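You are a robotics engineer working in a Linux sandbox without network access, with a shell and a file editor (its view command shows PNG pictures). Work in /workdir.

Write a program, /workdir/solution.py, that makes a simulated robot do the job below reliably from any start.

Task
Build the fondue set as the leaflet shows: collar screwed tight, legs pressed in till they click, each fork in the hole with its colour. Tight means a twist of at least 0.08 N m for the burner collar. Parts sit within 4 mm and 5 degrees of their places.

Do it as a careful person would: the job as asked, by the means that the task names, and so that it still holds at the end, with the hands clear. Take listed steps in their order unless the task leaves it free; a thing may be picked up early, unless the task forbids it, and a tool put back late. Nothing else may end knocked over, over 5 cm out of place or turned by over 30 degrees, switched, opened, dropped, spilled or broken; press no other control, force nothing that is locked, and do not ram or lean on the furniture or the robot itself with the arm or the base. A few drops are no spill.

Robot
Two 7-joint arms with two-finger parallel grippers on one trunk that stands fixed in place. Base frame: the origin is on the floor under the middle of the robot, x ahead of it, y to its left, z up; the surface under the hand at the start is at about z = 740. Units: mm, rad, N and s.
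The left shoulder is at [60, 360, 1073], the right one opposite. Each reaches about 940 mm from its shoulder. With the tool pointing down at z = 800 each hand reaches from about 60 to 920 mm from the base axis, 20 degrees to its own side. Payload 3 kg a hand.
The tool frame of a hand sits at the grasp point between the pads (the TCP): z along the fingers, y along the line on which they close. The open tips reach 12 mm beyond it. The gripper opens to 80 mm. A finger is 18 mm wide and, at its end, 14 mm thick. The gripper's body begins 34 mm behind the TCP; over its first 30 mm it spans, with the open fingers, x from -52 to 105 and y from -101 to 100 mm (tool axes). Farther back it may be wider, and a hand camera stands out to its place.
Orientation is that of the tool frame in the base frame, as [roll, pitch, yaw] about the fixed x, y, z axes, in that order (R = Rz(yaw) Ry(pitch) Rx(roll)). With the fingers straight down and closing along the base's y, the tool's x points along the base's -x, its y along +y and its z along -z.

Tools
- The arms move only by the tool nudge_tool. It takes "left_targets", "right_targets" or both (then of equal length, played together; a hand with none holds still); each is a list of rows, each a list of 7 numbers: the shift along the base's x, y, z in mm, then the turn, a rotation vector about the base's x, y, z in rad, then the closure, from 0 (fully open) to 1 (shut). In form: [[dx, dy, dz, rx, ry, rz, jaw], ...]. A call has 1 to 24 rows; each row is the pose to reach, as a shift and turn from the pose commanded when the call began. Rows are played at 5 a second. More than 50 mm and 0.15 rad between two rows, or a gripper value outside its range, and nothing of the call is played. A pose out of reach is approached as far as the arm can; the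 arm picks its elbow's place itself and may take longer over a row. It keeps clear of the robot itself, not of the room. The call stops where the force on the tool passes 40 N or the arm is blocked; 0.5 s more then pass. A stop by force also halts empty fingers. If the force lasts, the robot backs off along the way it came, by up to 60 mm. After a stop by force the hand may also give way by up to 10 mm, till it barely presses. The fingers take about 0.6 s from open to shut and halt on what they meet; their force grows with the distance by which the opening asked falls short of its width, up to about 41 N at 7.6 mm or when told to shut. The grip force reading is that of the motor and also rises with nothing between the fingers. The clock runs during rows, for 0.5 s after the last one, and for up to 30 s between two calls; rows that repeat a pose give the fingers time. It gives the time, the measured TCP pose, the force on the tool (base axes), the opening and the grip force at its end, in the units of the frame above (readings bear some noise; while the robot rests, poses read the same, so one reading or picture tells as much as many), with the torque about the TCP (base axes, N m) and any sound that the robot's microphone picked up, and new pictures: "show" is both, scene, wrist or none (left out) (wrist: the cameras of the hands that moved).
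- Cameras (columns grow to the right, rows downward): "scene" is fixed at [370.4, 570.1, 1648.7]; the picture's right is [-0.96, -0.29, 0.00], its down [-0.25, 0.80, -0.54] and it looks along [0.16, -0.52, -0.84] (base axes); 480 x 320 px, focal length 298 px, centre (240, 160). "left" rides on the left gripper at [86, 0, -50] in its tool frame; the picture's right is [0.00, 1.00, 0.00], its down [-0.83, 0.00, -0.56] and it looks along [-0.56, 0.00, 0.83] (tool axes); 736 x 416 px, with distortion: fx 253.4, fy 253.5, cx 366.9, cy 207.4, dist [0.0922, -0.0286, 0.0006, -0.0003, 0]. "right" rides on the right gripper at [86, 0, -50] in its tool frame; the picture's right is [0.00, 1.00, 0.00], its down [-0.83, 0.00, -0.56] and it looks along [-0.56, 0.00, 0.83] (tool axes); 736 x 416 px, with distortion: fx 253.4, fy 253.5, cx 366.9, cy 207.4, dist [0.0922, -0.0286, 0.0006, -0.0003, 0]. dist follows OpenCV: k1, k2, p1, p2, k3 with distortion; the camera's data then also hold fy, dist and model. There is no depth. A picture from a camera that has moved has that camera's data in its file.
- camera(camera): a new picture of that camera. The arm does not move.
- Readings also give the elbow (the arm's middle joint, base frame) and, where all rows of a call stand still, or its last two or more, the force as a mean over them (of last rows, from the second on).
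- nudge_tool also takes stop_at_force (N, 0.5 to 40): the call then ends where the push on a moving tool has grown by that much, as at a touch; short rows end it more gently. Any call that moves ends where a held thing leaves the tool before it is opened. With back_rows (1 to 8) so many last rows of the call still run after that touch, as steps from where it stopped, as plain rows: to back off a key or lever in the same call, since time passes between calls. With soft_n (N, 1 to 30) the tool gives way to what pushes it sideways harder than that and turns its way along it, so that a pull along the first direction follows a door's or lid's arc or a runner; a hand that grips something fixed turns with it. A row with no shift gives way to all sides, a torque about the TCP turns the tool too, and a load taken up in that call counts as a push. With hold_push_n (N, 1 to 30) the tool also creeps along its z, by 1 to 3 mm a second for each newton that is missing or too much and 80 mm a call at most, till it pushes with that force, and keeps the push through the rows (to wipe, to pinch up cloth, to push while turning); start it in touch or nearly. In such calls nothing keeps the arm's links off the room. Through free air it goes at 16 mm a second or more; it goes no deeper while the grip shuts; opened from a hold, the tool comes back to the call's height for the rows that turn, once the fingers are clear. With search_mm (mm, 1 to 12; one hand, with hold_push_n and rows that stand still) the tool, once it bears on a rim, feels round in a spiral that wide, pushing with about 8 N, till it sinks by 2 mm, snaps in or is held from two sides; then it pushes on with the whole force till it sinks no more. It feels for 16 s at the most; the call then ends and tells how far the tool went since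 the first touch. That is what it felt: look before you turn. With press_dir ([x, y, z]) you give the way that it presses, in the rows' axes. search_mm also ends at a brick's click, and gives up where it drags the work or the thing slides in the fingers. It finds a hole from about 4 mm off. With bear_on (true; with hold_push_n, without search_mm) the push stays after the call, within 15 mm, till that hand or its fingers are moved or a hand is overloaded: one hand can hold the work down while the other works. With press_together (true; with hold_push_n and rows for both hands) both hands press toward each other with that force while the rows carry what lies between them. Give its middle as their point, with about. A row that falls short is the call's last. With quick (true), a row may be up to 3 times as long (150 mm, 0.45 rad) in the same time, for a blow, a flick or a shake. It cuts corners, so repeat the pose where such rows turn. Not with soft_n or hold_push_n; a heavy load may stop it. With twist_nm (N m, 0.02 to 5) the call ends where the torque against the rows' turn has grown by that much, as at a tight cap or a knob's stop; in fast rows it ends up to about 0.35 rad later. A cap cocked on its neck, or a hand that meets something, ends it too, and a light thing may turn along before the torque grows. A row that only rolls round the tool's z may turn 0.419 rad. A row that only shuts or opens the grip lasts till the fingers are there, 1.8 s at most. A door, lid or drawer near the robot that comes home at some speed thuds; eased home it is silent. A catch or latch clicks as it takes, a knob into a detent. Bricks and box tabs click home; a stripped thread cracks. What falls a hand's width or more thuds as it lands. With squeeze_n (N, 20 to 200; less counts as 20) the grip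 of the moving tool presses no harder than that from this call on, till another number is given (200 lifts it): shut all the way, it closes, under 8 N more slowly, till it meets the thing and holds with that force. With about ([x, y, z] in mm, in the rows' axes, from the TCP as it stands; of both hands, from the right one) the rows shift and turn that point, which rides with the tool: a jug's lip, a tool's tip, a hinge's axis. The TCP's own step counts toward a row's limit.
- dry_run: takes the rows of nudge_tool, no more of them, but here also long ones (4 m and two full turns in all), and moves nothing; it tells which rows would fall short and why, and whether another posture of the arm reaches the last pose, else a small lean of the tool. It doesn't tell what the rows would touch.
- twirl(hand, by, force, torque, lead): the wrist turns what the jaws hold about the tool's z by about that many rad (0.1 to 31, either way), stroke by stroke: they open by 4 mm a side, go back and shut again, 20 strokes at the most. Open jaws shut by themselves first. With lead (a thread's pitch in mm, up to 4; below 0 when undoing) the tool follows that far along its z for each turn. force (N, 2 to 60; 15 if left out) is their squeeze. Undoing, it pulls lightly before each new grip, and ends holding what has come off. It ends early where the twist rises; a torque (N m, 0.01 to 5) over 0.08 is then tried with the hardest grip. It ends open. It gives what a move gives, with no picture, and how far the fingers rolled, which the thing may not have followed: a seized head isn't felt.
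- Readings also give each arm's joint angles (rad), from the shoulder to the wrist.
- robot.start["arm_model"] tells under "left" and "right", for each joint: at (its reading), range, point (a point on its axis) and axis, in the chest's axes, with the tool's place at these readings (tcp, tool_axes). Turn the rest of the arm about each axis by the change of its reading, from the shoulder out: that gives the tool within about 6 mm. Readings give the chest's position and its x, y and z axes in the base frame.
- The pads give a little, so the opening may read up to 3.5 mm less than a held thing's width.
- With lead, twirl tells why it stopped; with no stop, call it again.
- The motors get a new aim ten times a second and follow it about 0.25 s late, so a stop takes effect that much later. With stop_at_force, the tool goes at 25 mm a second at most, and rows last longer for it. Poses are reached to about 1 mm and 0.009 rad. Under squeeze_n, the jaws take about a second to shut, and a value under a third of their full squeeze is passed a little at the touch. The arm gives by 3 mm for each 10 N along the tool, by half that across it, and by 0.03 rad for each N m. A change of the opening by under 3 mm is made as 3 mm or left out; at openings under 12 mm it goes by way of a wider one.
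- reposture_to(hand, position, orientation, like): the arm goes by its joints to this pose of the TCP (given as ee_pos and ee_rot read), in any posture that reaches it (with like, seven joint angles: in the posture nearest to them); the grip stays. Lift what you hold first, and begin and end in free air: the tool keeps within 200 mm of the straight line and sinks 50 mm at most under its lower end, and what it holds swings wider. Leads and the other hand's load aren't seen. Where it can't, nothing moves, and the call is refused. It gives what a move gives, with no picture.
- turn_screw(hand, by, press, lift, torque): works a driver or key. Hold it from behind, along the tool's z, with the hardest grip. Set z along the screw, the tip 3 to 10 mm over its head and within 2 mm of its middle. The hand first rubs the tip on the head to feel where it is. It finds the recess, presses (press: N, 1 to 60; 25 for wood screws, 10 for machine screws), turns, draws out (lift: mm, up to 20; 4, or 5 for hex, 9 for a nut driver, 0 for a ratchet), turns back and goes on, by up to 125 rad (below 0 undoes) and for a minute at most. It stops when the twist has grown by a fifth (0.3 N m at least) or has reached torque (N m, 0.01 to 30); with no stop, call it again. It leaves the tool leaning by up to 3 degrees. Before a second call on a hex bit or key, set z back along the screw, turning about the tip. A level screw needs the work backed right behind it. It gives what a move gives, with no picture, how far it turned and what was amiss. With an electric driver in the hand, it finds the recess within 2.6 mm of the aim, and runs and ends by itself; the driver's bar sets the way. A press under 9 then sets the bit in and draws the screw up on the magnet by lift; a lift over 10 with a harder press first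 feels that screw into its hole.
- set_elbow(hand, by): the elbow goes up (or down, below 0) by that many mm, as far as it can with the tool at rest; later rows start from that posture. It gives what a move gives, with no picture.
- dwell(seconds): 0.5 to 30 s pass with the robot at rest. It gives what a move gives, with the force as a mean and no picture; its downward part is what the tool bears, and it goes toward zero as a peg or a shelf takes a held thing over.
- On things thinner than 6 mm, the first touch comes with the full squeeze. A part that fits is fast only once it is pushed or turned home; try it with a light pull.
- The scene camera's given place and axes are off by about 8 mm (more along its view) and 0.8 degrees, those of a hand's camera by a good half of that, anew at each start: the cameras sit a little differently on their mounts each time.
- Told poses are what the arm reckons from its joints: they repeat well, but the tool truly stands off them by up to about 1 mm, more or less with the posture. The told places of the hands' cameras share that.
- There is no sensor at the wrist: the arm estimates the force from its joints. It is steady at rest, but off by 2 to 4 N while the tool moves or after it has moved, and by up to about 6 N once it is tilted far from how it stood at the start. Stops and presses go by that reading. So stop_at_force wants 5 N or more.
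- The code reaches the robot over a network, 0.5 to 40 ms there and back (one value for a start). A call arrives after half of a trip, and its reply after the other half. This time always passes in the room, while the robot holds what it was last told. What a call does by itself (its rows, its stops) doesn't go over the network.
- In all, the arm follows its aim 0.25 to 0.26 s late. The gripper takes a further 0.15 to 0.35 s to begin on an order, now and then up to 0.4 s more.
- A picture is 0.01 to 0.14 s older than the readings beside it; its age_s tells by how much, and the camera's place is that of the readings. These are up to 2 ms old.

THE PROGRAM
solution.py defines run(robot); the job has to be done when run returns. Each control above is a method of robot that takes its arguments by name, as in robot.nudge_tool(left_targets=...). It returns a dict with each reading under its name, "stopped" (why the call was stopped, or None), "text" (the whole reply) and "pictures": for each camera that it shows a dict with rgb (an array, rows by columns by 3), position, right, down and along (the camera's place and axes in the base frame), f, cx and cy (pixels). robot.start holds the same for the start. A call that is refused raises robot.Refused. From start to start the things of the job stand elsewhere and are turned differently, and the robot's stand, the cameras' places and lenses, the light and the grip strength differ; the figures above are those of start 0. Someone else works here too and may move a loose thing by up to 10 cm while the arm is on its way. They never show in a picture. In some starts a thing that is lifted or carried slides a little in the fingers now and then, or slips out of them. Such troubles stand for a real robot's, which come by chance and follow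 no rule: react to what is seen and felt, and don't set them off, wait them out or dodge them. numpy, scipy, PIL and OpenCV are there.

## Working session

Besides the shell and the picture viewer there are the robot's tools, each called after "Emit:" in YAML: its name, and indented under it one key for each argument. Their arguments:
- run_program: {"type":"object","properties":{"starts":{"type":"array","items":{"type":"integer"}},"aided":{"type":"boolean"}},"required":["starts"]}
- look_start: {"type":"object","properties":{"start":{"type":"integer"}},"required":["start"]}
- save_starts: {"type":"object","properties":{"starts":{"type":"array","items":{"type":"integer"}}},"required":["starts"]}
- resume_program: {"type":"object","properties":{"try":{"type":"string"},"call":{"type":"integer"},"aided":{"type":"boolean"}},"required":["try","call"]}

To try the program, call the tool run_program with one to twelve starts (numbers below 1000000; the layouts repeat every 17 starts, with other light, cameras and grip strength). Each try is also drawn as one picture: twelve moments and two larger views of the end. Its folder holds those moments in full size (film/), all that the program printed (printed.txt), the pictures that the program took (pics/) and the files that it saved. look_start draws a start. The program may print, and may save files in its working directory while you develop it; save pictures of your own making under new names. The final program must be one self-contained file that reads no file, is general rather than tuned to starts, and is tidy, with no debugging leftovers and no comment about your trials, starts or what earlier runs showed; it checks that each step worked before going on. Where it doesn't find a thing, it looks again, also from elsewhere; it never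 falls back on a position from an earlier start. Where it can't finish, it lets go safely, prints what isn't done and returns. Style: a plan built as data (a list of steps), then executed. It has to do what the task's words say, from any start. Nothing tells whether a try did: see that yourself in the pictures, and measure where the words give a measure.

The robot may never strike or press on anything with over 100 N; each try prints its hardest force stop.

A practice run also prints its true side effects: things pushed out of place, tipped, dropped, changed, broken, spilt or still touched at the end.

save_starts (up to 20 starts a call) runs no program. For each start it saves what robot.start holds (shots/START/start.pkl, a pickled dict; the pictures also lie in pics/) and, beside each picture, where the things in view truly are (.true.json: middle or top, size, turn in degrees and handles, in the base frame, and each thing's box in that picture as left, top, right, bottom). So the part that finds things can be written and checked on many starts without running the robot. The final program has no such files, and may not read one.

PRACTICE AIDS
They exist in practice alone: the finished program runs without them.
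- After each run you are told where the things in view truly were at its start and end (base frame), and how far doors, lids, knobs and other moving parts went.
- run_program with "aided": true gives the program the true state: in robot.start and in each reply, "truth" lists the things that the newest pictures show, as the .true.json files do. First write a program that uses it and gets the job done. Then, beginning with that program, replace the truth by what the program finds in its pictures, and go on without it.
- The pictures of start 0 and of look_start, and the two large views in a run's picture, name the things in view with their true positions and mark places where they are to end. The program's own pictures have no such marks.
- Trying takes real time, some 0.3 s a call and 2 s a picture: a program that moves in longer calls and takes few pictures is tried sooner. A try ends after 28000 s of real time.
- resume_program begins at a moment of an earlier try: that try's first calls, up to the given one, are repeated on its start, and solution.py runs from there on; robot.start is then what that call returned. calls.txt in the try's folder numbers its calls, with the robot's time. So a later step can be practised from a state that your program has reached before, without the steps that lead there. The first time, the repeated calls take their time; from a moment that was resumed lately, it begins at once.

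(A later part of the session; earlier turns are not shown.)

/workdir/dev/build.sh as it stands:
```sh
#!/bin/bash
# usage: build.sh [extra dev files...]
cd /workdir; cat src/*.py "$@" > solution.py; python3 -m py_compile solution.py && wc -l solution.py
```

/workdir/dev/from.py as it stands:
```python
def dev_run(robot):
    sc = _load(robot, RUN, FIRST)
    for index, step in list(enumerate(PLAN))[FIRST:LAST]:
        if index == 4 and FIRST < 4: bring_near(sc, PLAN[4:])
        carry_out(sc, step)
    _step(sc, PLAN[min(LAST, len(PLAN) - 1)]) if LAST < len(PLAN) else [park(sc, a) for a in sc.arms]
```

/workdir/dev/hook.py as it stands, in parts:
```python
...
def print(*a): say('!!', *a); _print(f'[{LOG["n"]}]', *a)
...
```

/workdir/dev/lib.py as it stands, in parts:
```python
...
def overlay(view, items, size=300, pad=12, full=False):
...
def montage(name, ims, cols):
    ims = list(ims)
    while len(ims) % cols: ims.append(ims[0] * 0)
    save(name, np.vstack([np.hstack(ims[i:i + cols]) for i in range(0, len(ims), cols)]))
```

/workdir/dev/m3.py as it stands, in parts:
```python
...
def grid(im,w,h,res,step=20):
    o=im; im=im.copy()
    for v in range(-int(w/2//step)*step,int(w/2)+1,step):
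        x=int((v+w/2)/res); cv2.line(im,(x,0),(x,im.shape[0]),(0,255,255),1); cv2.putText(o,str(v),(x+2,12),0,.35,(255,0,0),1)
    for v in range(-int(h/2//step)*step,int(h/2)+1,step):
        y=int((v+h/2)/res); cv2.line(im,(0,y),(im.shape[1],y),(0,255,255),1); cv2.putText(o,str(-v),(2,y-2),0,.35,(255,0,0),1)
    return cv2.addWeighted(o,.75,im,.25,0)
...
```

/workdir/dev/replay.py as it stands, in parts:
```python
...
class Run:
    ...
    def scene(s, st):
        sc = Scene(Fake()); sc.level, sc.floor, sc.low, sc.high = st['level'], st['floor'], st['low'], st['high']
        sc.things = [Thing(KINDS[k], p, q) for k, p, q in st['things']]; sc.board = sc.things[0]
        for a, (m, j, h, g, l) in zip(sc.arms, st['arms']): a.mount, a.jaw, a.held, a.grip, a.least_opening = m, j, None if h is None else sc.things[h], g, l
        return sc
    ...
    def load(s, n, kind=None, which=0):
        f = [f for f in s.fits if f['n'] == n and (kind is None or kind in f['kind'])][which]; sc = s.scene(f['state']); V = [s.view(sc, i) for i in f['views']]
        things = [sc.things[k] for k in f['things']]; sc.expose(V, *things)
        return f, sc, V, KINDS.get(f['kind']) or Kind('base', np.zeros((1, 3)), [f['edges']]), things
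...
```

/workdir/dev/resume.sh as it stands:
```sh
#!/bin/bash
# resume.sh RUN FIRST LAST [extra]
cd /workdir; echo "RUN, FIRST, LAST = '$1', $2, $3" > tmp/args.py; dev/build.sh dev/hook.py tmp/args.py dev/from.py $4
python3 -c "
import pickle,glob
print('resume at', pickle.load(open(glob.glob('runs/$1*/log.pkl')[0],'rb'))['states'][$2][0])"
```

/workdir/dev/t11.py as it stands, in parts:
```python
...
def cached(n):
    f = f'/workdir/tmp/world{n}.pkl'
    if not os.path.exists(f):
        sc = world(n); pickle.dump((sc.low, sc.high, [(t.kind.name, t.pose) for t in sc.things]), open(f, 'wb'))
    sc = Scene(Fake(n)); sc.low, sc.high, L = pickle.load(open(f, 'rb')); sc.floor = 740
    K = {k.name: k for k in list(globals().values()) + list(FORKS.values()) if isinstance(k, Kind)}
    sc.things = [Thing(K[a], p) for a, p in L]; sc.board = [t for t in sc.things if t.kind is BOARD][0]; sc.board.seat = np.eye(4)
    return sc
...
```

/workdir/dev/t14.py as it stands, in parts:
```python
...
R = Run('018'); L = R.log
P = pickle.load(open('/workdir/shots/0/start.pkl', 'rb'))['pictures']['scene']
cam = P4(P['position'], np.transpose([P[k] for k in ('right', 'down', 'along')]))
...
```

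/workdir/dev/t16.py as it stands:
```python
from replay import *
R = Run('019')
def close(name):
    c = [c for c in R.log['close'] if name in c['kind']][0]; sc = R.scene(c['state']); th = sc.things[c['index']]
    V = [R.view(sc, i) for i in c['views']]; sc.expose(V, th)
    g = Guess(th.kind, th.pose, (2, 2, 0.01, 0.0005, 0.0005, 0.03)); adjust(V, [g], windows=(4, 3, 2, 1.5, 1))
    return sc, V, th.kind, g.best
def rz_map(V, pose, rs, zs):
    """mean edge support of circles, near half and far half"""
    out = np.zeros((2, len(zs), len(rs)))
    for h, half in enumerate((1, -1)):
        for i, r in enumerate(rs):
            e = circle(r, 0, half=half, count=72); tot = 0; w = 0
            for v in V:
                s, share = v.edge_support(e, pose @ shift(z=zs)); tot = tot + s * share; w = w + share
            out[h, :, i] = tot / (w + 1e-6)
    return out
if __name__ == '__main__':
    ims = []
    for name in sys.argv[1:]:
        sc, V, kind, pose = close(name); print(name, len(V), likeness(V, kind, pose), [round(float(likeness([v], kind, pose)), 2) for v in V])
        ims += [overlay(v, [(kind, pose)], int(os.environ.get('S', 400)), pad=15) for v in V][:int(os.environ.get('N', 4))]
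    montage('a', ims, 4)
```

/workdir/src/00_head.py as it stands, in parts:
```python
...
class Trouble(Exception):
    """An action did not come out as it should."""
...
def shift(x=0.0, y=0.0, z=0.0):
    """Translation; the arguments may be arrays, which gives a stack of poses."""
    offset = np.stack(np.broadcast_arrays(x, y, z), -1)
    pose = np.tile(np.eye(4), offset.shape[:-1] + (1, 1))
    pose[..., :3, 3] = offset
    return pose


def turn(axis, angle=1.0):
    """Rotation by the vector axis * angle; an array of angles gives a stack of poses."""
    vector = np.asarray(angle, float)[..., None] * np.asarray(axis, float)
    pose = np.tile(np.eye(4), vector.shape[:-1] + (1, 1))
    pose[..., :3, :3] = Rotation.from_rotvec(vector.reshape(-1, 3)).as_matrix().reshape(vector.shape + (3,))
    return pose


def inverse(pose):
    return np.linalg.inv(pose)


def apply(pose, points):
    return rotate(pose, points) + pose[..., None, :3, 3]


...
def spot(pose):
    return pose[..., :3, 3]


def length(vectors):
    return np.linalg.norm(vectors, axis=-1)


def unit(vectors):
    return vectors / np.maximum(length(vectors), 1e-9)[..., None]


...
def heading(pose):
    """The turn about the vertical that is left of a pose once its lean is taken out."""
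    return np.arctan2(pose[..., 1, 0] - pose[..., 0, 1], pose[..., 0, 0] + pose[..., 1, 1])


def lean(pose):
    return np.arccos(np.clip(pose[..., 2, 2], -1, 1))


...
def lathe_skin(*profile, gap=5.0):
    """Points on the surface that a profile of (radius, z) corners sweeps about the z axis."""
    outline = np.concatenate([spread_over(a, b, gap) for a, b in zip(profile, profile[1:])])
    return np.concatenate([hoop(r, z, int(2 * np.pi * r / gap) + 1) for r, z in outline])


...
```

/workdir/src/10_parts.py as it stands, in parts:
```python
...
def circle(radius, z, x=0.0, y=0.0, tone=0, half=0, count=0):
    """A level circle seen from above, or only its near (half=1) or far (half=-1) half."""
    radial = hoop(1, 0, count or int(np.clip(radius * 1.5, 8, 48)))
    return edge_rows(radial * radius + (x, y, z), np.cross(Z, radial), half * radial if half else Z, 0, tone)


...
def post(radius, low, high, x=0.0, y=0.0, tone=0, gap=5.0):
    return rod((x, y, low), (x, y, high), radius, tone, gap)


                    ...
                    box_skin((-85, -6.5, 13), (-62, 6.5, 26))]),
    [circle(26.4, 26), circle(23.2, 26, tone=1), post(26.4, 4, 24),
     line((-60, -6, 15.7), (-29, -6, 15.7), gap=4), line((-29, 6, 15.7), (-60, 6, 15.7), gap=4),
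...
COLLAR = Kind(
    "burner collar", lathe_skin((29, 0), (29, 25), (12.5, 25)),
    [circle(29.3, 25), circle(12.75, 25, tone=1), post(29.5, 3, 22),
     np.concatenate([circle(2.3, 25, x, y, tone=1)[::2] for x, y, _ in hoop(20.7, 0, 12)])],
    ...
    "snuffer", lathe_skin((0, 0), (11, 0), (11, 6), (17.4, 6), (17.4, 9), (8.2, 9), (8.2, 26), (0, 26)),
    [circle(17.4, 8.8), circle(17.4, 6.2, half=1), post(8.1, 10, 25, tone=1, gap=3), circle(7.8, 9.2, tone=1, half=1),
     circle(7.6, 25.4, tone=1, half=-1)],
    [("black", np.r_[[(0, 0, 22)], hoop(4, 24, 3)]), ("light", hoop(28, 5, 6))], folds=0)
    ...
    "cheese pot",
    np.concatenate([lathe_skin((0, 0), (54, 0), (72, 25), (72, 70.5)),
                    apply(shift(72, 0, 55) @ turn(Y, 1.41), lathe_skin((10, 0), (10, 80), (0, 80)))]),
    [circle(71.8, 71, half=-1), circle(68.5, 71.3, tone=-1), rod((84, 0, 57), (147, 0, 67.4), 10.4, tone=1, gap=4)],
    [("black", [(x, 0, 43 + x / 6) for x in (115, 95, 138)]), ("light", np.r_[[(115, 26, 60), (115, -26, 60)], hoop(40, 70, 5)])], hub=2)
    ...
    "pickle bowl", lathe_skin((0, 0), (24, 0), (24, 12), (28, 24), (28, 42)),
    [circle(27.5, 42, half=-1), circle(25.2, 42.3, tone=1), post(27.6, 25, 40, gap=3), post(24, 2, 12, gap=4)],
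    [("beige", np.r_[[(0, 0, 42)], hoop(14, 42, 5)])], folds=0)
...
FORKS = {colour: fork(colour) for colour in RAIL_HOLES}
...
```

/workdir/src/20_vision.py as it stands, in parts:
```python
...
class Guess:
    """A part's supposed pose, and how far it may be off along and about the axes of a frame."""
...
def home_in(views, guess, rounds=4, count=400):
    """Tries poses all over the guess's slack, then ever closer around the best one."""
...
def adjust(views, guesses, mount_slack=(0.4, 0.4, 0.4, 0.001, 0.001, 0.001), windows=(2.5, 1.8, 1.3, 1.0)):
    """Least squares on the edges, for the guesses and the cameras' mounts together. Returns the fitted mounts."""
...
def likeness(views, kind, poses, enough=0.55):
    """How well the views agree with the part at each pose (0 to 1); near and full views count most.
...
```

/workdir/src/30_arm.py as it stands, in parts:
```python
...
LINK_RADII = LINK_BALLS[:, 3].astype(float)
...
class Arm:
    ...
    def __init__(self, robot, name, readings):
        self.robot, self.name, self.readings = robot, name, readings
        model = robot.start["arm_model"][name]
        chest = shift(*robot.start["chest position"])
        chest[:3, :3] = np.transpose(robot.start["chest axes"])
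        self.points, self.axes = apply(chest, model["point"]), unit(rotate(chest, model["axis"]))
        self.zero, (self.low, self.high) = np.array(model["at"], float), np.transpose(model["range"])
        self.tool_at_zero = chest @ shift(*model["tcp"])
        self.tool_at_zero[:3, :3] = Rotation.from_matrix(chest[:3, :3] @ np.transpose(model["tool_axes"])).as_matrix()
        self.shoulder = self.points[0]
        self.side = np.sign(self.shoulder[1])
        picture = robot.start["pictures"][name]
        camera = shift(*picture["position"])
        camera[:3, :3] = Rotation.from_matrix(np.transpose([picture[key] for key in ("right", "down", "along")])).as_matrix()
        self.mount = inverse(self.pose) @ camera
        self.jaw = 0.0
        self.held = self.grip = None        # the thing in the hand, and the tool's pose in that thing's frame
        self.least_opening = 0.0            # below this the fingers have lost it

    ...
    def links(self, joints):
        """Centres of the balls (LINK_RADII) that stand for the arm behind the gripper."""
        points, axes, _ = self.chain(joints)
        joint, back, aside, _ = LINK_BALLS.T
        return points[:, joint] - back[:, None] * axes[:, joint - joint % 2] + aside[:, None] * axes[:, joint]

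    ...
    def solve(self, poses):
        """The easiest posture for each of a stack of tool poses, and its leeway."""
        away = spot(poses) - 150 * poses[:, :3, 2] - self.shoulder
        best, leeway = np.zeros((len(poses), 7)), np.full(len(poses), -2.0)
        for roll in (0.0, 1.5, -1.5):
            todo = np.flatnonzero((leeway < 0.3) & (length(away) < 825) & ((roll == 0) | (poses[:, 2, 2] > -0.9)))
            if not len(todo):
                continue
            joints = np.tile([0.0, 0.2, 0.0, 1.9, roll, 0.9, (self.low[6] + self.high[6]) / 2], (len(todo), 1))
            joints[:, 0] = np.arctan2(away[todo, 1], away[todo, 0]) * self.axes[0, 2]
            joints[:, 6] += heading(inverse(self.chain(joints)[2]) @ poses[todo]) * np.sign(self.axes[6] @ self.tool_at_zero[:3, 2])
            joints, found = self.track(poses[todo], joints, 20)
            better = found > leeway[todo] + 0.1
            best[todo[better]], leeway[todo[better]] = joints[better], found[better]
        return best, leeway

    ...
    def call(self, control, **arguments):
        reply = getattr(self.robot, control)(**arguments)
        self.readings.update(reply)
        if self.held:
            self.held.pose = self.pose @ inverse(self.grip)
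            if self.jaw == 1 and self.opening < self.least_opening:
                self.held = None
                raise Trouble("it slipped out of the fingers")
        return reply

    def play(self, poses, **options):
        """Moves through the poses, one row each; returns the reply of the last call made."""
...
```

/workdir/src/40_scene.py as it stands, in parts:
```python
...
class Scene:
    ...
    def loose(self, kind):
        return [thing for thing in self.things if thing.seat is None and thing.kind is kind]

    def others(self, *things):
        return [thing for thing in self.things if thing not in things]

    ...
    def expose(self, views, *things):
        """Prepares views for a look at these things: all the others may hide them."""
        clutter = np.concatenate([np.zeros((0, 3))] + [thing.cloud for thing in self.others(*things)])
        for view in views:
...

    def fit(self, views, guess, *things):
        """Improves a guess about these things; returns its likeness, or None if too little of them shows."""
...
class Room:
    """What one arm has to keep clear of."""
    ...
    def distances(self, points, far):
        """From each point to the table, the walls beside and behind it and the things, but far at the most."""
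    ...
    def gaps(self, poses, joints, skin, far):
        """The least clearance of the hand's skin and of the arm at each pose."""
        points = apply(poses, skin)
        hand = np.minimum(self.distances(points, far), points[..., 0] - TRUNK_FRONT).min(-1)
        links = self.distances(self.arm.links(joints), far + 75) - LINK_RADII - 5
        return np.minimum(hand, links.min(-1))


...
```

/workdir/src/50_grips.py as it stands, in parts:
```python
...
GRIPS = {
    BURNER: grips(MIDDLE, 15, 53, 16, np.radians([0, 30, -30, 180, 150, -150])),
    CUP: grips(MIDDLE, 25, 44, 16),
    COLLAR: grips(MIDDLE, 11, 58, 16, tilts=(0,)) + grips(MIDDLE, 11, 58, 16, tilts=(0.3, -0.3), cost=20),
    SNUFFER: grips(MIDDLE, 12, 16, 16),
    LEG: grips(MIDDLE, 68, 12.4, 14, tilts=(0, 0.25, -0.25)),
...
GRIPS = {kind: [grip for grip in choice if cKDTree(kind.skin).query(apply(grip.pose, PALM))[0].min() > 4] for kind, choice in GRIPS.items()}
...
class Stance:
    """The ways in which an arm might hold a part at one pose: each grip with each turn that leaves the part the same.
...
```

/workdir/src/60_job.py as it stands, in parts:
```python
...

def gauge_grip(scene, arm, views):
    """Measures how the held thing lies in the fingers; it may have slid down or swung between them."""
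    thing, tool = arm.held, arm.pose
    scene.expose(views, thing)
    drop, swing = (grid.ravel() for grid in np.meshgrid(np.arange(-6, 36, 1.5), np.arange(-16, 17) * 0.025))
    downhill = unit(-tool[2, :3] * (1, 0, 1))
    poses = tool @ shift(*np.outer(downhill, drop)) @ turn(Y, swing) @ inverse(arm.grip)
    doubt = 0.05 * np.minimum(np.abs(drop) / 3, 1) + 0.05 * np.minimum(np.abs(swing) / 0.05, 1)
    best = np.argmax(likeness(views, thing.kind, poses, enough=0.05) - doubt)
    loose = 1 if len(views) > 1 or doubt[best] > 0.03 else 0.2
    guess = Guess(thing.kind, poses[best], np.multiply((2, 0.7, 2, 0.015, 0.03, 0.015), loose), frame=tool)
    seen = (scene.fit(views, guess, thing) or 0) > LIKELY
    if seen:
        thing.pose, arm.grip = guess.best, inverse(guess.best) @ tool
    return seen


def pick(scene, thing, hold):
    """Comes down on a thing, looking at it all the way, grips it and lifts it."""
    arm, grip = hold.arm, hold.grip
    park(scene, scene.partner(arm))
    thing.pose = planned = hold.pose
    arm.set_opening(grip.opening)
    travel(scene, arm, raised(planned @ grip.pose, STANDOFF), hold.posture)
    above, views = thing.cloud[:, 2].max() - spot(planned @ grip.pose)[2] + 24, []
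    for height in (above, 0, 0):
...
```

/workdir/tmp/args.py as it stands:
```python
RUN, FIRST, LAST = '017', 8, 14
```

```bash
cd /workdir && python3 - <<'E'
p='src/10_parts.py'; s=open(p).read()
s=s.replace('''[circle(71.8, 71, half=-1), circle(68.5, 71.3, tone=-1), rod''','''[circle(71.8, 70.9, half=-1), circle(68.6, 71.4, tone=-1), post(70.9, 56, 68, gap=3), rod''')
s=s.replace('''lathe_skin((0, 0), (54, 0), (72, 25), (72, 70.5))''','''lathe_skin((0, 0), (54, 0), (67, 25), (72, 71.5))''')
s=s.replace('''[circle(29.3, 25), circle(12.75, 25, tone=1), post(29.5, 3, 22),''','''[circle(29.3, 24.9), circle(12.8, 25, tone=1), post(29.7, 3, 12), post(29.4, 20, 24, gap=2),''')
s=s.replace("lathe_skin((29, 0), (29, 25), (12.5, 25))","lathe_skin((30, 0), (30, 25), (12.5, 25))")
s=s.replace('''[circle(27.5, 42, half=-1), circle(25.2, 42.3, tone=1), post(27.6, 25, 40, gap=3), post(24, 2, 12, gap=4)]''','''[circle(27.7, 41.3, half=-1), circle(24.9, 42, tone=1), circle(23.7, 0.7, half=1), post(27.4, 24, 40, gap=3), post(23.8, 2, 11, gap=3)]''')
s=s.replace('''[circle(17.4, 8.8), circle(17.4, 6.2, half=1), post(8.1, 10, 25, tone=1, gap=3), circle(7.8, 9.2, tone=1, half=1),
     circle(7.6, 25.4, tone=1, half=-1)]''','''[circle(17.4, 8.9), circle(16.9, 5.9, half=1), post(8, 10, 23, tone=1, gap=2.5), circle(7.2, 8.9, tone=1, half=1),
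     circle(7.8, 25.4, tone=1, half=-1)]''')
s=s.replace("[circle(26.4, 26), circle(23.2, 26, tone=1), post(26.4, 4, 24),","[circle(26.3, 25.9), circle(23.4, 26, tone=1), post(26.3, 4, 24),")
open(p,'w').write(s)
E
cd dev; cat > t15.py <<'E'
from replay import *
R = Run('018'); L = R.log
ims = []
for n, name in ((320, 'cheese'), (323, 'cheese'), (325, 'cheese'), (365, 'pickle'), (370, 'pickle'), (372, 'pickle'), (387, 'pickle'), (341, 'pickle'), (346, 'pickle'), (299, 'ring'), (304, 'ring')):
    f, sc, V, kind, th = R.load(n, name); arm = sc.arms[1]; arm.readings.update(f['views'][0]['arms']); tool = V[0].tool
    T = [t for k, t in L['truth'][kind.name] if k == n]; t = min(T, key=lambda t: length(spot(f['pose']) - t['centre']))
    print(n, kind.name, t['centre'], t['yaw'], t['tilt'])
    res = []
    for mode in ('home', 'wide', 'multi'):
        t0 = time.time(); sl = (2, 0.7, 3, 0.05, 0.05, 0.08)
        g = Guess(kind, f['pose'], sl, frame=tool)
        if mode == 'home': home_in(V, g); adjust(V, [g])
        if mode == 'wide': adjust(V, [g], windows=(14, 10, 7, 5, 3, 2, 1.3, 1))
        if mode == 'multi':
            G = [Guess(kind, f['pose'], sl, frame=tool, change=c * sl) for c in np.random.default_rng(0).standard_normal((6, 6))]
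            for g in G: adjust(V, [g], windows=(14, 9, 6, 3.5, 2, 1.2))
            g = max(G, key=lambda g: likeness(V, kind, g.best, 0.05))
        m = likeness(V, kind, g.best, 0.05); c = apply(g.best, [kind.middle])[0]; res.append((m, g.best))
        print('    %5s %.2f' % (mode, m), g.change[:3].round(1), np.degrees(g.change[3:]).round(1), 'centre', c.round(1), 'yaw %.1f lean %.1f' % (np.degrees(heading(g.best)), np.degrees(lean(g.best))), '%.1fs' % (time.time() - t0))
    ims.append(overlay(V[0], [(kind, max(res, key=lambda r: r[0])[1])], 500, full=False))
montage('a', [ims[k] for k in (0, 2, 3, 5, 8, 10)], 3)
E
python3 t15.py
```

```text
320 cheese pot [765.0, -392.0, 811.0] 95.0 3
     home 0.44 [ 0.5  0.1 -2.1] [ 0.6  0.6 -3.9] centre [ 763.6 -390.6  806.7] yaw 1.6 lean 1.1 0.2s
     wide 0.40 [ 0.6  0.4 -3.6] [ 1.6  0.2 -3.3] centre [ 764.3 -390.4  807.8] yaw 1.0 lean 1.7 0.0s
    multi 0.40 [ 0.2 -0.6 -5.6] [ 2.5 -0.  -3.5] centre [ 765.6 -390.9  809.3] yaw 1.2 lean 2.6 0.1s
323 cheese pot [703.0, -45.0, 957.0] 78.0 3
     home 0.45 [ 0.6  0.2 -4.3] [ 2.1  0.9 -3.3] centre [701.5 -45.2 955.2] yaw -16.2 lean 2.6 0.2s
     wide 0.36 [ 0.   0.  -1.4] [ 1.4 -0.4 -0.8] centre [704.3 -44.  953.2] yaw -18.8 lean 1.6 0.0s
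    multi 0.40 [ 0.6  0.4 -3. ] [ 1.7  0.5 -2.5] centre [702.1 -44.6 954.3] yaw -17.1 lean 2.0 0.1s
325 cheese pot [701.0, -45.0, 918.0] 78.0 3
     home 0.44 [ 0.6  0.2 -4.1] [ 2.   0.9 -3.2] centre [700.  -44.5 917. ] yaw -16.3 lean 2.2 0.2s
     wide 0.33 [ 0.4  0.2 -0.8] [-0.3  0.2 -1. ] centre [701.4 -42.8 915.5] yaw -18.6 lean 0.5 0.0s
    multi 0.33 [ 0.6  0.2 -1. ] [-0.2  0.1 -0.9] centre [701.3 -42.9 915.6] yaw -18.6 lean 0.3 0.1s
365 pickle bowl [840.0, -165.0, 795.0] -41.0 4
     home 0.44 [-1.1  0.9 -0.8] [-4.9 -2.3 -2.1] centre [ 839.8 -164.7  794.1] yaw 62.2 lean 4.0 0.2s
     wide 0.43 [-0.9  1.1 -1.5] [-4.8 -2.6 -1.2] centre [ 839.5 -165.   794.8] yaw 61.3 lean 4.0 0.0s
    multi 0.43 [-0.8  1.2 -1.9] [-4.8 -2.8 -0.6] centre [ 839.2 -165.2  795.3] yaw 60.8 lean 4.1 0.1s
370 pickle bowl [733.0, -167.0, 834.0] 34.0 4
     home 0.48 [ 1.1  0.6 -2.8] [-3.9 -1.   1.9] centre [ 733.2 -166.2  833.1] yaw 133.7 lean 3.8 0.2s
     wide 0.51 [ 1.5  0.8 -3.8] [-3.7 -1.5  2.9] centre [ 733.5 -166.7  834.1] yaw 132.7 lean 3.8 0.0s
    multi 0.50 [ 1.6  0.8 -4. ] [-3.8 -1.5  3.1] centre [ 733.6 -166.8  834.2] yaw 132.5 lean 4.0 0.1s
372 pickle bowl [733.0, -167.0, 795.0] 34.0 4
     home 0.34 [ 1.1  0.2 -2.9] [-4.3 -0.8  2.5] centre [ 732.5 -166.5  794.3] yaw 133.1 lean 4.3 0.2s
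     wide 0.34 [ 1.1  0.2 -3. ] [-4.2 -1.   2.5] centre [ 732.5 -166.6  794.4] yaw 133.1 lean 4.2 0.0s
    multi 0.34 [ 1.2  0.3 -3.1] [-4.3 -1.   2.6] centre [ 732.5 -166.6  794.5] yaw 133.0 lean 4.3 0.1s
387 pickle bowl [736.0, -170.0, 797.0] 31.0 8
     home 0.36 [ 0.8  0.4 -0.6] [-5.3  6.1  1. ] centre [ 736.  -169.1  796.7] yaw 134.4 lean 7.9 0.6s
     wide 0.36 [ 0.8  0.5 -0.6] [-5.3  6.1  0.9] centre [ 735.9 -169.1  796.7] yaw 134.5 lean 7.8 0.1s
    multi 0.36 [ 0.8  0.5 -0.6] [-5.3  6.1  0.9] centre [ 736.  -169.2  796.7] yaw 134.5 lean 7.9 0.3s
341 pickle bowl [609.0, -280.0, 796.0] 117.0 0
     home 0.65 [1.6 0.4 0.8] [-0.1 -1.2 -0.2] centre [ 608.3 -279.4  795.5] yaw 30.2 lean 1.1 0.2s
     wide 0.64 [1.6 0.4 0.8] [-0.1 -1.1 -0.2] centre [ 608.2 -279.4  795.5] yaw 30.2 lean 1.1 0.0s
    multi 0.65 [1.6 0.4 0.8] [-0.1 -1.2 -0.2] centre [ 608.3 -279.4  795.4] yaw 30.2 lean 1.1 0.2s
346 pickle bowl [667.0, -166.0, 793.0] 132.0 0
     home 0.62 [0.9 0.1 1.2] [-0.3 -1.2  0.2] centre [ 667.3 -165.   792. ] yaw 45.3 lean 0.8 0.2s
     wide 0.56 [ 2.3  0.2 -0.6] [-0.2 -2.6  0. ] centre [ 666.2 -165.9  793.3] yaw 45.4 lean 2.2 0.0s
    multi 0.56 [ 2.3  0.2 -0.6] [-0.2 -2.7  0. ] centre [ 666.2 -165.8  793.3] yaw 45.4 lean 2.2 0.2s
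299 pot ring [518.0, -458.0, 783.0] -22.0 0
     home 0.55 [ 0.3 -0.   0.1] [-0.2 -0.1 -0.1] centre [ 516.8 -457.7  782.6] yaw 68.2 lean 0.3 0.2s
     wide 0.55 [ 0.4 -0.   0.1] [-0.2 -0.1 -0.1] centre [ 516.8 -457.7  782.6] yaw 68.2 lean 0.3 0.0s
    multi 0.55 [ 0.4 -0.1  0.1] [-0.2 -0.1 -0.1] centre [ 516.8 -457.7  782.6] yaw 68.2 lean 0.3 0.2s
304 pot ring [669.0, -31.0, 878.0] 1.0 0
     home 0.54 [ 0.5  0.  -0.1] [-0.  -0.1 -0.1] centre [667.2 -30.8 878. ] yaw 90.5 lean 0.3 0.2s
     wide 0.54 [ 0.5 -0.  -0.1] [-0.1 -0.1 -0.1] centre [667.2 -30.8 878. ] yaw 90.5 lean 0.3 0.0s
    multi 0.54 [ 0.4  0.  -0. ] [-0.  -0.1 -0.1] centre [667.2 -30.8 878. ] yaw 90.5 lean 0.3 0.2s
```

View /workdir/tmp/a.png

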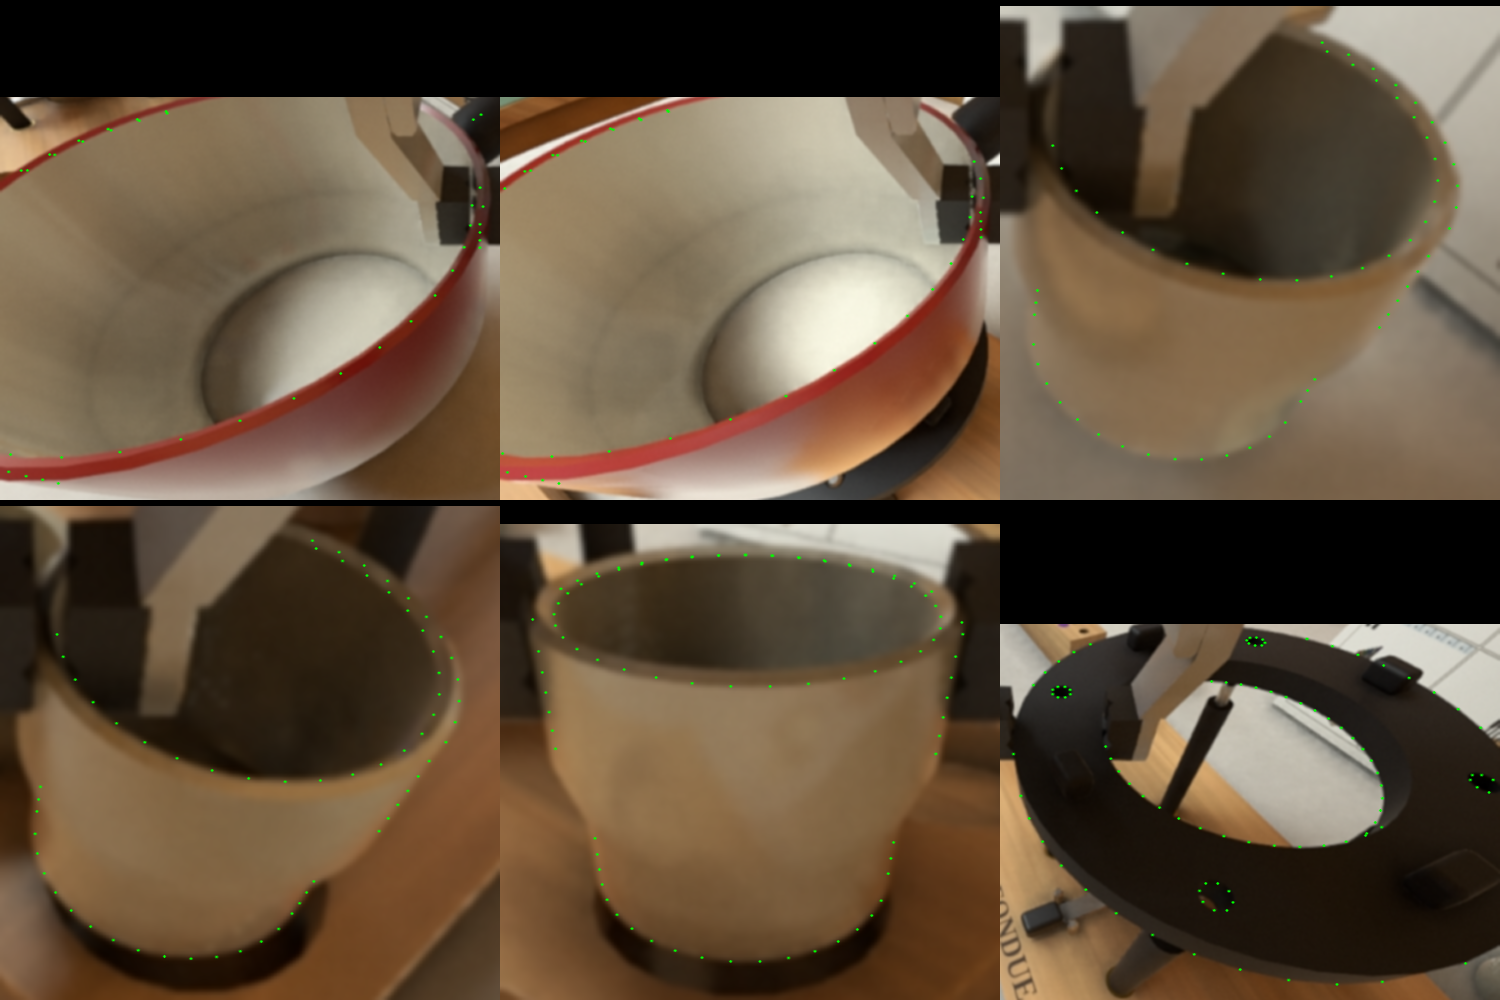

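```bash
cd /workdir && python3 - <<'E'
p='src/60_job.py'; s=open(p).read()
a=s.index('def gauge_grip'); b=s.index('def pick(')
s=s[:a]+'''def gauge_grip(scene, arm, views):
    """Measures how the held thing lies in the fingers; it may have slid down or swung between them."""
    thing, tool = arm.held, arm.pose
    scene.expose(views, thing)
    drop, swing = (grid.ravel() for grid in np.meshgrid(np.arange(-6, 36, 1.5), np.arange(-16, 17) * 0.025))
    poses = tool @ shift(*np.outer(unit(-tool[2, :3] * (1, 0, 1)), drop)) @ turn(Y, swing) @ inverse(arm.grip)
    slid = poses[np.argmax(likeness(views, thing.kind, poses, enough=0.05))]
    slack = np.array((2, 0.7, 2, 0.05, 0.04, 0.07) if arm.opening < 8 else (1.5, 0.5, 1.5, 0.012, 0.025, 0.012))
    kept = Guess(thing.kind, thing.pose, slack * (1 if arm.opening < 8 or len(views) > 1 else 0.3), frame=tool)
    moved = Guess(thing.kind, slid, slack, frame=tool)
    merit, guess = max(((scene.fit(views, guess, thing) or 0) - doubt, guess) for guess, doubt in ((kept, 0), (moved, 0.07)))
    if merit > 0.25:
        thing.pose, arm.grip = guess.best, inverse(guess.best) @ tool
    return merit > 0.25


'''+s[b:]
open(p,'w').write(s)
p='src/30_arm.py'; s=open(p).read()
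s=s.replace('''                raise Trouble("it slipped out of the fingers")
''','''                raise Trouble("it slipped out of the fingers")
        if "leant on" in reply["text"]:
            raise Trouble(f"the {self.name} arm touched something")
''')
open(p,'w').write(s)
p='src/40_scene.py'; s=open(p).read()
s=s.replace("far + 75) - LINK_RADII - 5","far + 80) - LINK_RADII - 15")
open(p,'w').write(s)
E
cd dev; python3 - <<'E'
import sys; sys.argv=['x']
from t16 import *
sc,V,k,p=close('cheese'); print(np.degrees(heading(p)))
E
cd ..; time OMP_NUM_THREADS=1 python3 dev/t11.py 2>&1 | tail -40; cat dev/t11.py
```

```text
-0.9208983218175887
# offline planner test on true layouts
from lib import *
class Fake:
    class Refused(Exception): pass
    def __init__(s, n): s.start = pickle.load(open(f'/workdir/shots/{n}/start.pkl', 'rb'))
def world(n):
    sc = Scene(Fake(n)); V, T = dataset(n)
    sc.low, sc.high = table_outline(V[:8], 740); sc.floor = 740
    sc.things = [Thing(*truth_pose(t)) for t in T if t['name'] not in ('stand leg','burner collar')]
    sc.board = [t for t in sc.things if t.kind is BOARD][0]; sc.board.seat = np.eye(4)
    for k in (COLLAR, LEAFLET, LEG_BLOCK): sc.expose(V[:8]); sc.things.append(Thing(k, search(V[:8], k, shift(z=740) @ k.rests[0], sc.low + 10, sc.high - 30, 1)[0][1]))
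    sc.things += [Thing(LEG, sc.things[-1].pose @ h) for h in BLOCK_HOLES]
    racks = np.array([sc.loose(kind)[0].pose for kind in FORKS.values()]) @ inverse(FORK_IN_RACK)
    sc.things.append(Thing(FORK_RACK, shift(*np.median(spot(racks), 0)) @ turn(Z, np.median(heading(racks)))))
    return sc
def cached(n):
    f = f'/workdir/tmp/world{n}.pkl'
    if not os.path.exists(f):
        sc = world(n); pickle.dump((sc.low, sc.high, [(t.kind.name, t.pose) for t in sc.things]), open(f, 'wb'))
    sc = Scene(Fake(n)); sc.low, sc.high, L = pickle.load(open(f, 'rb')); sc.floor = 740
    K = {k.name: k for k in list(globals().values()) + list(FORKS.values()) if isinstance(k, Kind)}
    sc.things = [Thing(K[a], p) for a, p in L]; sc.board = [t for t in sc.things if t.kind is BOARD][0]; sc.board.seat = np.eye(4)
    return sc
if __name__ == '__main__':
  for n in map(int, sys.argv[1:]):
    sc = cached(n); out = f'{n}:'; t0 = time.time()
    import lib
    def pk(sc, th, h): globals()['cur'] = th, h
    def sd(sc, arm, stop): global out; cur[0].pose = stop; out += f' <{cur[0].kind.name[:4]}{arm.name[0].upper()}{cur[1].cost:.1f} {spot(stop)[0]:.0f},{spot(stop)[1]:.0f}>'
    lib.pick, lib.set_down = pk, sd
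    for i, st in enumerate(PLAN):
        if i == 4:
            try: bring_near(sc, PLAN[4:])
            except Trouble as e: out += f'[!!near {e}]'
        goal = sc.board.pose @ st.seat
        th = min(sc.loose(st.kind), key=lambda e: length(e.centre - spot(goal))); out += f' {st.kind.name.split()[-1][:3] if "fork" not in st.kind.name else st.kind.name[:3]}'
        try:
            for hop in range(3):
                h, stop = plan_carry(sc, th, goal)
                out += f'{h.arm.name[0].upper()}{h.cost:.1f}'
                if st.kind is RAIL or st.kind in FORKS.values(): out += f'({np.degrees(np.arccos(-h.grip.pose[2,2])):.0f}' + (f',{h.grip.pose[0,3]:.0f})' if st.kind is RAIL else f'{"u" if h.grip.pose[2,0]>0 else "d"})')
                if stop is None: break
                th.pose = stop; out += '>'
        except Trouble as e: out += f'[!!{e}]'
        th.pose, th.seat = goal, st.seat
    print(n,out[out.index('snu')+7:].replace('leg',''), f'{time.time()-t0:.0f}s', flush=True)
real	0m2.088s
user	0m2.014s
sys	0m0.076s
```

```bash
cd /workdir/dev; export OMP_NUM_THREADS=1; (python3 t11.py 0 1 2 3 4 5 6 7 8 > ../tmp/p1.txt 2>&1 &) ; python3 t11.py 9 10 11 12 13 14 15 16 > ../tmp/p2.txt 2>&1; sleep 45; cat ../tmp/p1.txt ../tmp/p2.txt | sed -E 's/ [LR]0\.[0-9]//g' | cut -c1-330
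```

```text
0 [!!near no hand can take it] rinR0.3 potR0.7 bowR1.1 bow[!!no hand can take it] bow[!!no hand can take it] for[!!no hand can take it] purR2.3(50d) whiR2.5(80u) blu[!!no hand can take it] greR1.9(90u) yel[!!no hand can take it] redR1.9(70u) 40s
1  <pickR0.5 585,-245> <pickR1.0 480,-245>[!!near no hand can take it] rinR0.4 potR0.6 bowR0.7 bowR0.9 bowR0.3 for[!!no hand can take it] pur[!!no hand can take it] whiR2.6(80u) blu[!!no hand can take it] greR2.0(50d) yel[!!no hand can take it] red[!!no hand can take it] 73s
2  <pickR1.7 715,-245>[!!near no hand can take it] rinR0.4 potR0.8 bowR0.9 bowR1.3 bow[!!no hand can take it] for[!!no hand can take it] pur[!!no hand can take it] whi[!!no hand can take it] blu[!!no hand can take it] gre[!!no hand can take it] yel[!!no hand can take it] red[!!no hand can take it] 51s
3  <pickR1.0 680,-455> <pickR1.1 785,-455>[!!near no hand can take it] rinR0.4 potR0.9 bowR0.9 bowR1.1 bowR1.2 for[!!no hand can take it] purR2.1(50d) whiR2.4(90u) bluR2.3(80u) gre[!!no hand can take it] yelR1.6(80u) redR1.5(90u) 45s
4  <pickR1.0 610,-385>[!!near no hand can take it] rinR0.3 potR0.8 bowR0.8 bowR1.5 bow[!!no hand can take it] for[!!no hand can take it] purR2.2(50d) whiR2.4(80u) bluR2.3(80u) greR1.8(90u) yelR1.7(50d) redR1.5(90u) 41s
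5  <pickR1.1 645,-245>[!!near no hand can take it] rinR0.4 potR1.0 bowR0.8 bow[!!no hand can take it] bow[!!no hand can take it] for[!!no hand can take it] pur[!!no hand can take it] whiR2.8(70u) blu[!!no hand can take it] greR2.2(50d) yel[!!no hand can take it] redR3.0(50d) 47s
6  <pickR1.9 680,-315>[!!near no hand can take it] rinR0.3 potR0.9 bowR0.9 bowR1.2 bow[!!no hand can take it] for[!!no hand can take it] purR2.2(50d) whiR2.3(80u) bluR2.4(80u) greR2.0(50d) yelR1.9(50d) redR1.6(90u) 44s
7  <pickR1.7 680,-245>[!!near no hand can take it] rinR0.4 potR0.9 bowR0.9 bowR1.3 bow[!!no hand can take it] for[!!no hand can take it] pur[!!no hand can take it] whi[!!no hand can take it] blu[!!no hand can take it] greR2.3(50d) yel[!!no hand can take it] red[!!no hand can take it] 55s
8  <pickR1.0 680,-420> <pickR1.5 505,-175> <forkR6.0 715,210> rinR0.3 potR0.8 bowR0.9 bowR1.2 bowR0.3 forR4.2(20,-85) purR2.4(70u) whiR2.2(80u) bluR2.3(80u) greR1.7(90u) yelR1.6(80u) redR1.5(90u) 56s
9  <pickR0.6 700,-175> <pickR2.4 455,-245>[!!near no hand can take it] rinR0.4 potR0.5 bowR0.7 bowR0.9 bowR1.0 for[!!no hand can take it] purR2.5(60d) whiR2.3(80u) bluR2.7(70u) greR2.0(50d) yel[!!no hand can take it] redR1.6(90u) 91s
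10  <pickR1.6 485,-210>[!!near no hand can take it] rinR0.6 potR0.5 bowR0.7 bowR1.0 bowR0.4 for[!!no hand can take it] pur[!!no hand can take it] whiR3.0(60u) blu[!!no hand can take it] greR2.6(80u) yel[!!no hand can take it] red[!!no hand can take it] 81s
11  <pickR1.0 540,-350> <pickR1.6 505,-105>[!!near no hand can take it] rinR0.4 potR0.6 bowR1.5 bowR0.9 bowR0.4 forR5.1(46,85)>R4.1(20,-85) purR2.1(50d) whiR2.4(80u) bluR2.4(80u) greR1.9(50d) yelR1.9(50d) redR1.6(90u) 66s
12  <pickR1.2 805,-140> <pickR2.7 455,-35>[!!near no hand can take it] rinR0.4 potR0.8 bowR1.1 bowR1.1 bowR0.4 for[!!no hand can take it] pur[!!no hand can take it] whiR2.5(80u) blu[!!no hand can take it] greR1.9(90u) yel[!!no hand can take it] redR3.3(60u) 63s
13  <pickR1.6 715,-350>[!!near no hand can take it] rinR0.5 potR1.0 bowR0.9 bowR1.8>R1.1 bow[!!no hand can take it] for[!!no hand can take it] purR2.1(50d) whiR2.5(90u) bluR2.4(80u) greR1.8(90u) yelR1.8(50d) redR1.6(90u) 40s
14  <pickR0.9 560,-315> <pickR1.8 770,-350>[!!near no hand can take it] rinR0.4 potR0.7 bowR0.8 bowR1.0 bow[!!no hand can take it] for[!!no hand can take it] pur[!!no hand can take it] whiR2.4(90u) blu[!!no hand can take it] greR1.8(90u) yel[!!no hand can take it] redR1.9(70u) 69s
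15  <pickR1.0 680,-385> <pickR1.1 785,-385> <pickR2.7 505,-140>[!!near no hand can take it] rinR0.4 potR0.9 bowR0.9 bowR1.1 bowR0.4 forR6.1(46,85)>R6.9(7,85) purR2.1(50d) whiR2.3(90u) bluR2.4(80u) greR1.7(90u) yelR1.8(70u) redR1.5(90u) 66s
16  <pickR1.0 680,-350>[!!near no hand can take it] rinR0.4 potR0.9 bowR0.8 bowR1.2 bow[!!no hand can take it] for[!!no hand can take it] purR2.5(70u) whiR2.3(80u) bluR2.9(50d) greR1.8(50d) yel[!!no hand can take it] redR1.6(90u) 42s
```

```bash
cd /workdir/dev; cat t12.py; cat > t18.py <<'E'
from t11 import *
sc = cached(0); arm = sc.arms[0]; th = sc.loose(FORKS['blue'])[0]
room = Room(sc, arm, sc.others(th), False); st = Stance(room, th.kind, th.pose, GRIPS[th.kind])
print(np.isfinite(st.costs).sum()); w = np.unravel_index(np.argmin(st.costs), st.costs.shape); q = st.postures[w][:1]
print(q, arm.links(q)[0].round(), room.distances(arm.links(q), 200) - LINK_RADII, sc.low, sc.high)
E
python3 t18.py
```

```text
from t11 import *
def why(sc, th):
    print('  ', th.kind.name, th.centre.round(), 'in leaflet frame', apply(inverse(sc.loose(LEAFLET)[0].pose), [th.centre])[0].round(), 'hi', sc.high)
    for arm in sc.arms:
        room = Room(sc, arm, sc.others(th), False); st = Stance(room, th.kind, th.pose, GRIPS[th.kind])
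        ways = list(zip(*np.nonzero(np.isfinite(st.costs)))); res = []
        for w in ways:
            hs = np.array([3, 12, 35, 65, 100]); lo, hi = st.postures[w]; P = raised(st.tools[w], hs); sk = hand_skin(st.choice[w[0]].opening - 5)
            g = room.gaps(P, lo + np.outer(hs / 100, hi - lo), sk, 12); d = room.distances(apply(P[np.argmin(g)], sk), 12)
            res.append((g.min(), g.round().tolist(), w, sk[np.argmin(d)].round().tolist(), d.min()))
        print('     ', arm.name, len(ways), max(res) if res else None)
for n in map(int, sys.argv[1:]):
    sc = cached(n); print(n)
    for th in sc.things:
        if th.kind in (BOWL, RAIL, *FORKS.values()):
            if not best_of(cheapest(Stance(Room(sc, arm, sc.others(th), False), th.kind, th.pose, GRIPS[th.kind])) for arm in sc.arms): why(sc, th)
18
[[-0.08  0.34 -0.01  2.61 -0.08  0.36 -0.1 ]] [[ 454.  393.  813.]
 [ 445.  394.  764.]
 [ 438.  395.  720.]
 [ 395.  390.  983.]
 [ 394.  435.  984.]
 [ 394.  472.  984.]
 [ 405.  461.  925.]
 [ 417.  452.  866.]
 [ 428.  428.  807.]
 [ 440.  399.  747.]
 [ 451.  395.  688.]
 [ 246.  321. 1344.]
 [ 241.  375. 1344.]
 [ 237.  430. 1344.]
 [ 170.  369. 1390.]
 [ 200.  371. 1475.]
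 [ 230.  374. 1560.]] [[   5.77  -31.34  -68.36  144.    144.    147.    112.16   51.45  -17.42  -52.62 -111.61  140.    140.    140.    138.    138.    138.  ]] [ 420. -745.] [1135.  650.]
```

```bash
cd /workdir && python3 - <<'E'
import pickle, numpy as np
print(np.array(pickle.load(open('shots/0/start.pkl','rb'))['arm_model']['left']['axis']).round(2).tolist())
p='src/30_arm.py'; s=open(p).read()
s=s.replace("points[:, joint] - back[:, None] * axes","points[:, joint] - self.outward * back[:, None] * axes")
s=s.replace("        self.shoulder = self.points[0]\n","        self.outward = np.sign(self.axes[6] @ self.tool_at_zero[:3, 2])      # the way in which the roll axes point\n        self.shoulder = self.points[0]\n")
s=s.replace("@ poses[todo]) * np.sign(self.axes[6] @ self.tool_at_zero[:3, 2])","@ poses[todo]) * self.outward")
s=s.replace("np.arctan2(away[todo, 1], away[todo, 0]) * self.axes[0, 2]","np.arctan2(away[todo, 1], away[todo, 0]) * self.outward")
open(p,'w').write(s)
E
cd dev; export OMP_NUM_THREADS=1; (python3 t11.py 0 1 2 3 4 5 6 7 8 > ../tmp/p1.txt 2>&1 &) ; python3 t11.py 9 10 11 12 13 14 15 16 > ../tmp/p2.txt 2>&1; sleep 45; cat ../tmp/p1.txt ../tmp/p2.txt | sed -E 's/ [LR]0\.[0-9]//g' | cut -c1-330
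```

```text
[[0.0, 0.0, -1.0], [0.2, 0.98, 0.0], [0.33, -0.07, -0.94], [0.33, 0.94, 0.05], [-0.84, 0.27, 0.46], [0.31, 0.95, 0.0], [0.0, -0.0, 1.0]]
0  <pickL1.6 610,-280> rinR0.3 potR0.7 bowR0.8 bowR1.4 bowL1.1 forL4.1(20,-85) purL2.0(90u) whiR2.5(80u) bluL2.3(90u) greR1.9(90u) yelL1.1(90u) redL1.1(90u) 29s
1  <pickR0.5 585,-245> rinR0.4 potR0.6 bowR0.7 bowR0.9 bowL1.1 forL4.2(20,85) purL2.0(90u) whiL2.3(90u) bluL1.8(80u) greL2.0(90u) yelL1.1(80u) redL1.4(80u) 36s
2  <pickR1.7 715,-245> rinR0.4 potR0.8 bowR0.9 bowR1.3 bowL1.2 forL4.3(20,85) purL1.9(70u) whiL2.2(90u) bluL2.0(70u) greL1.9(60u) yelL1.4(70u) redL1.3(70u) 25s
3  <pickR1.0 680,-455> <pickR1.1 785,-455> rinR0.4 potR0.9 bowR0.9 bowR1.1 bowR1.2 forL4.2(20,-85) purL1.9(50d) whiL2.3(90u) bluL2.1(80u) gre[!!no hand can take it] yelL1.3(90u) redL1.3(90u) 24s
4  <pickR1.0 610,-385> <forkL4.2 750,140> rinR0.3 potR0.8 bowR0.8 bowR1.5 bowL1.4 forL4.0(46,-70) purL1.9(60u) whiL2.3(90u) bluL2.2(90u) greR1.8(90u) yelL1.2(90u) redL1.2(90u) 30s
5  <pickR1.1 645,-245> <pickL1.2 505,-245> rinR0.4 potR1.0 bowR0.8 bowR0.8 bowL1.1 forL4.3(20,85) purL1.9(80u) whiL2.2(90u) bluL2.2(90u) greL2.0(60u) yelL1.7(70u) redL1.4(90u) 31s
6  <pickR1.9 680,-315> rinR0.3 potR0.9 bowR0.9 bowR1.2 bowL1.4 forL4.1(20,-85) purL1.9(60u) whiL2.0(80u) bluL2.0(90u) greL1.9(90u) yelL1.2(90u) redL1.2(90u) 24s
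7  <pickR1.7 680,-245> rinR0.4 potR0.9 bowR0.9 bowR1.3 bowL1.1 forL4.1(20,-85) purL1.9(80u) whiL2.3(90u) bluL2.2(90u) greL1.9(60u) yelL1.7(70u) redL1.4(90u) 29s
8  <pickR1.0 680,-420> <pickR1.5 505,-175> rinR0.3 potR0.8 bowR0.9 bowR1.2 bowR0.3 forL4.1(20,-85) purL2.3(90u) whiL2.1(90u) bluL2.2(90u) greR1.7(90u) yelL1.2(90u) redL1.2(90u) 30s
9  rinR0.4 potR0.5 bowR1.0 bowL2.6 bowL1.0 forL3.8(20,-85) purR2.5(60d) whiR2.3(80u) bluR2.7(70u) greR2.0(50d) yelL2.1(90u) redR1.6(90u) 52s
10  rinR0.6 potR0.5 bowR0.8 bowR1.0 bowL0.9 forL4.1(20,85) purL1.9(80u) whiL2.3(90u) bluL2.1(90u) greL2.5(90u) yelL1.4(80u) redL1.7(80u) 31s
11  <pickR1.0 540,-350> <forkL0.9 785,245> rinR0.4 potR0.6 bowR1.5 bowR0.9 bowL1.5 forL4.1(20,-85) purL2.0(60d) whiL2.2(90u) bluL1.9(90u) greR1.9(50d) yelL1.2(90u) redL1.2(90u) 28s
12  <pickR1.2 805,-140> rinR0.4 potR0.8 bowR1.1 bowR1.1 bowL1.0 forL4.0(20,-85) purL2.0(80u) whiR2.5(80u) bluL2.2(90u) greR1.9(90u) yelL1.1(80u) redL1.1(90u) 36s
13  <pickR1.6 715,-350> <pickL2.1 505,-175> <forkL1.4 750,245> rinR0.5 potR1.0 bowR0.9 bowR1.8>R1.1 bowR0.3 forL4.1(20,-85) purL2.1(90u) whiL2.2(90u) bluL2.3(90u) greR1.8(90u) yelL1.2(90u) redL1.2(90u) 30s
14  <pickR0.9 560,-315> <pickR1.8 770,-350> rinR0.4 potR0.7 bowR0.8 bowR1.0 bowL1.1 forL3.9(20,-85) purL2.1(90u) whiL2.1(90u) bluL1.9(90u) greR1.8(90u) yelL1.1(90u) redL1.1(90u) 39s
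15  <pickR1.0 680,-385> <pickR1.1 785,-385> <forkL0.9 750,210> rinR0.4 potR0.9 bowR0.9 bowR1.1 bowL2.0 forL4.1(20,-85) purL2.0(90u) whiL2.0(90u) bluL2.1(90u) greR1.7(90u) yelL1.2(90u) redL1.2(90u) 35s
16  <pickR1.0 680,-350> rinR0.4 potR0.9 bowR0.8 bowR1.2 bowL1.3 forL4.1(20,-85) purL2.1(80u) whiL1.9(80u) bluL1.9(80u) greR1.8(50d) yelL1.2(90u) redL1.2(90u) 26s
```

```bash
cd /workdir && sed -i 's/far + 80) - LINK_RADII - 15/far + 80) - LINK_RADII - 9/' src/40_scene.py && dev/resume.sh 018 9 20
```

```text
1595 solution.py
resume at 309
```

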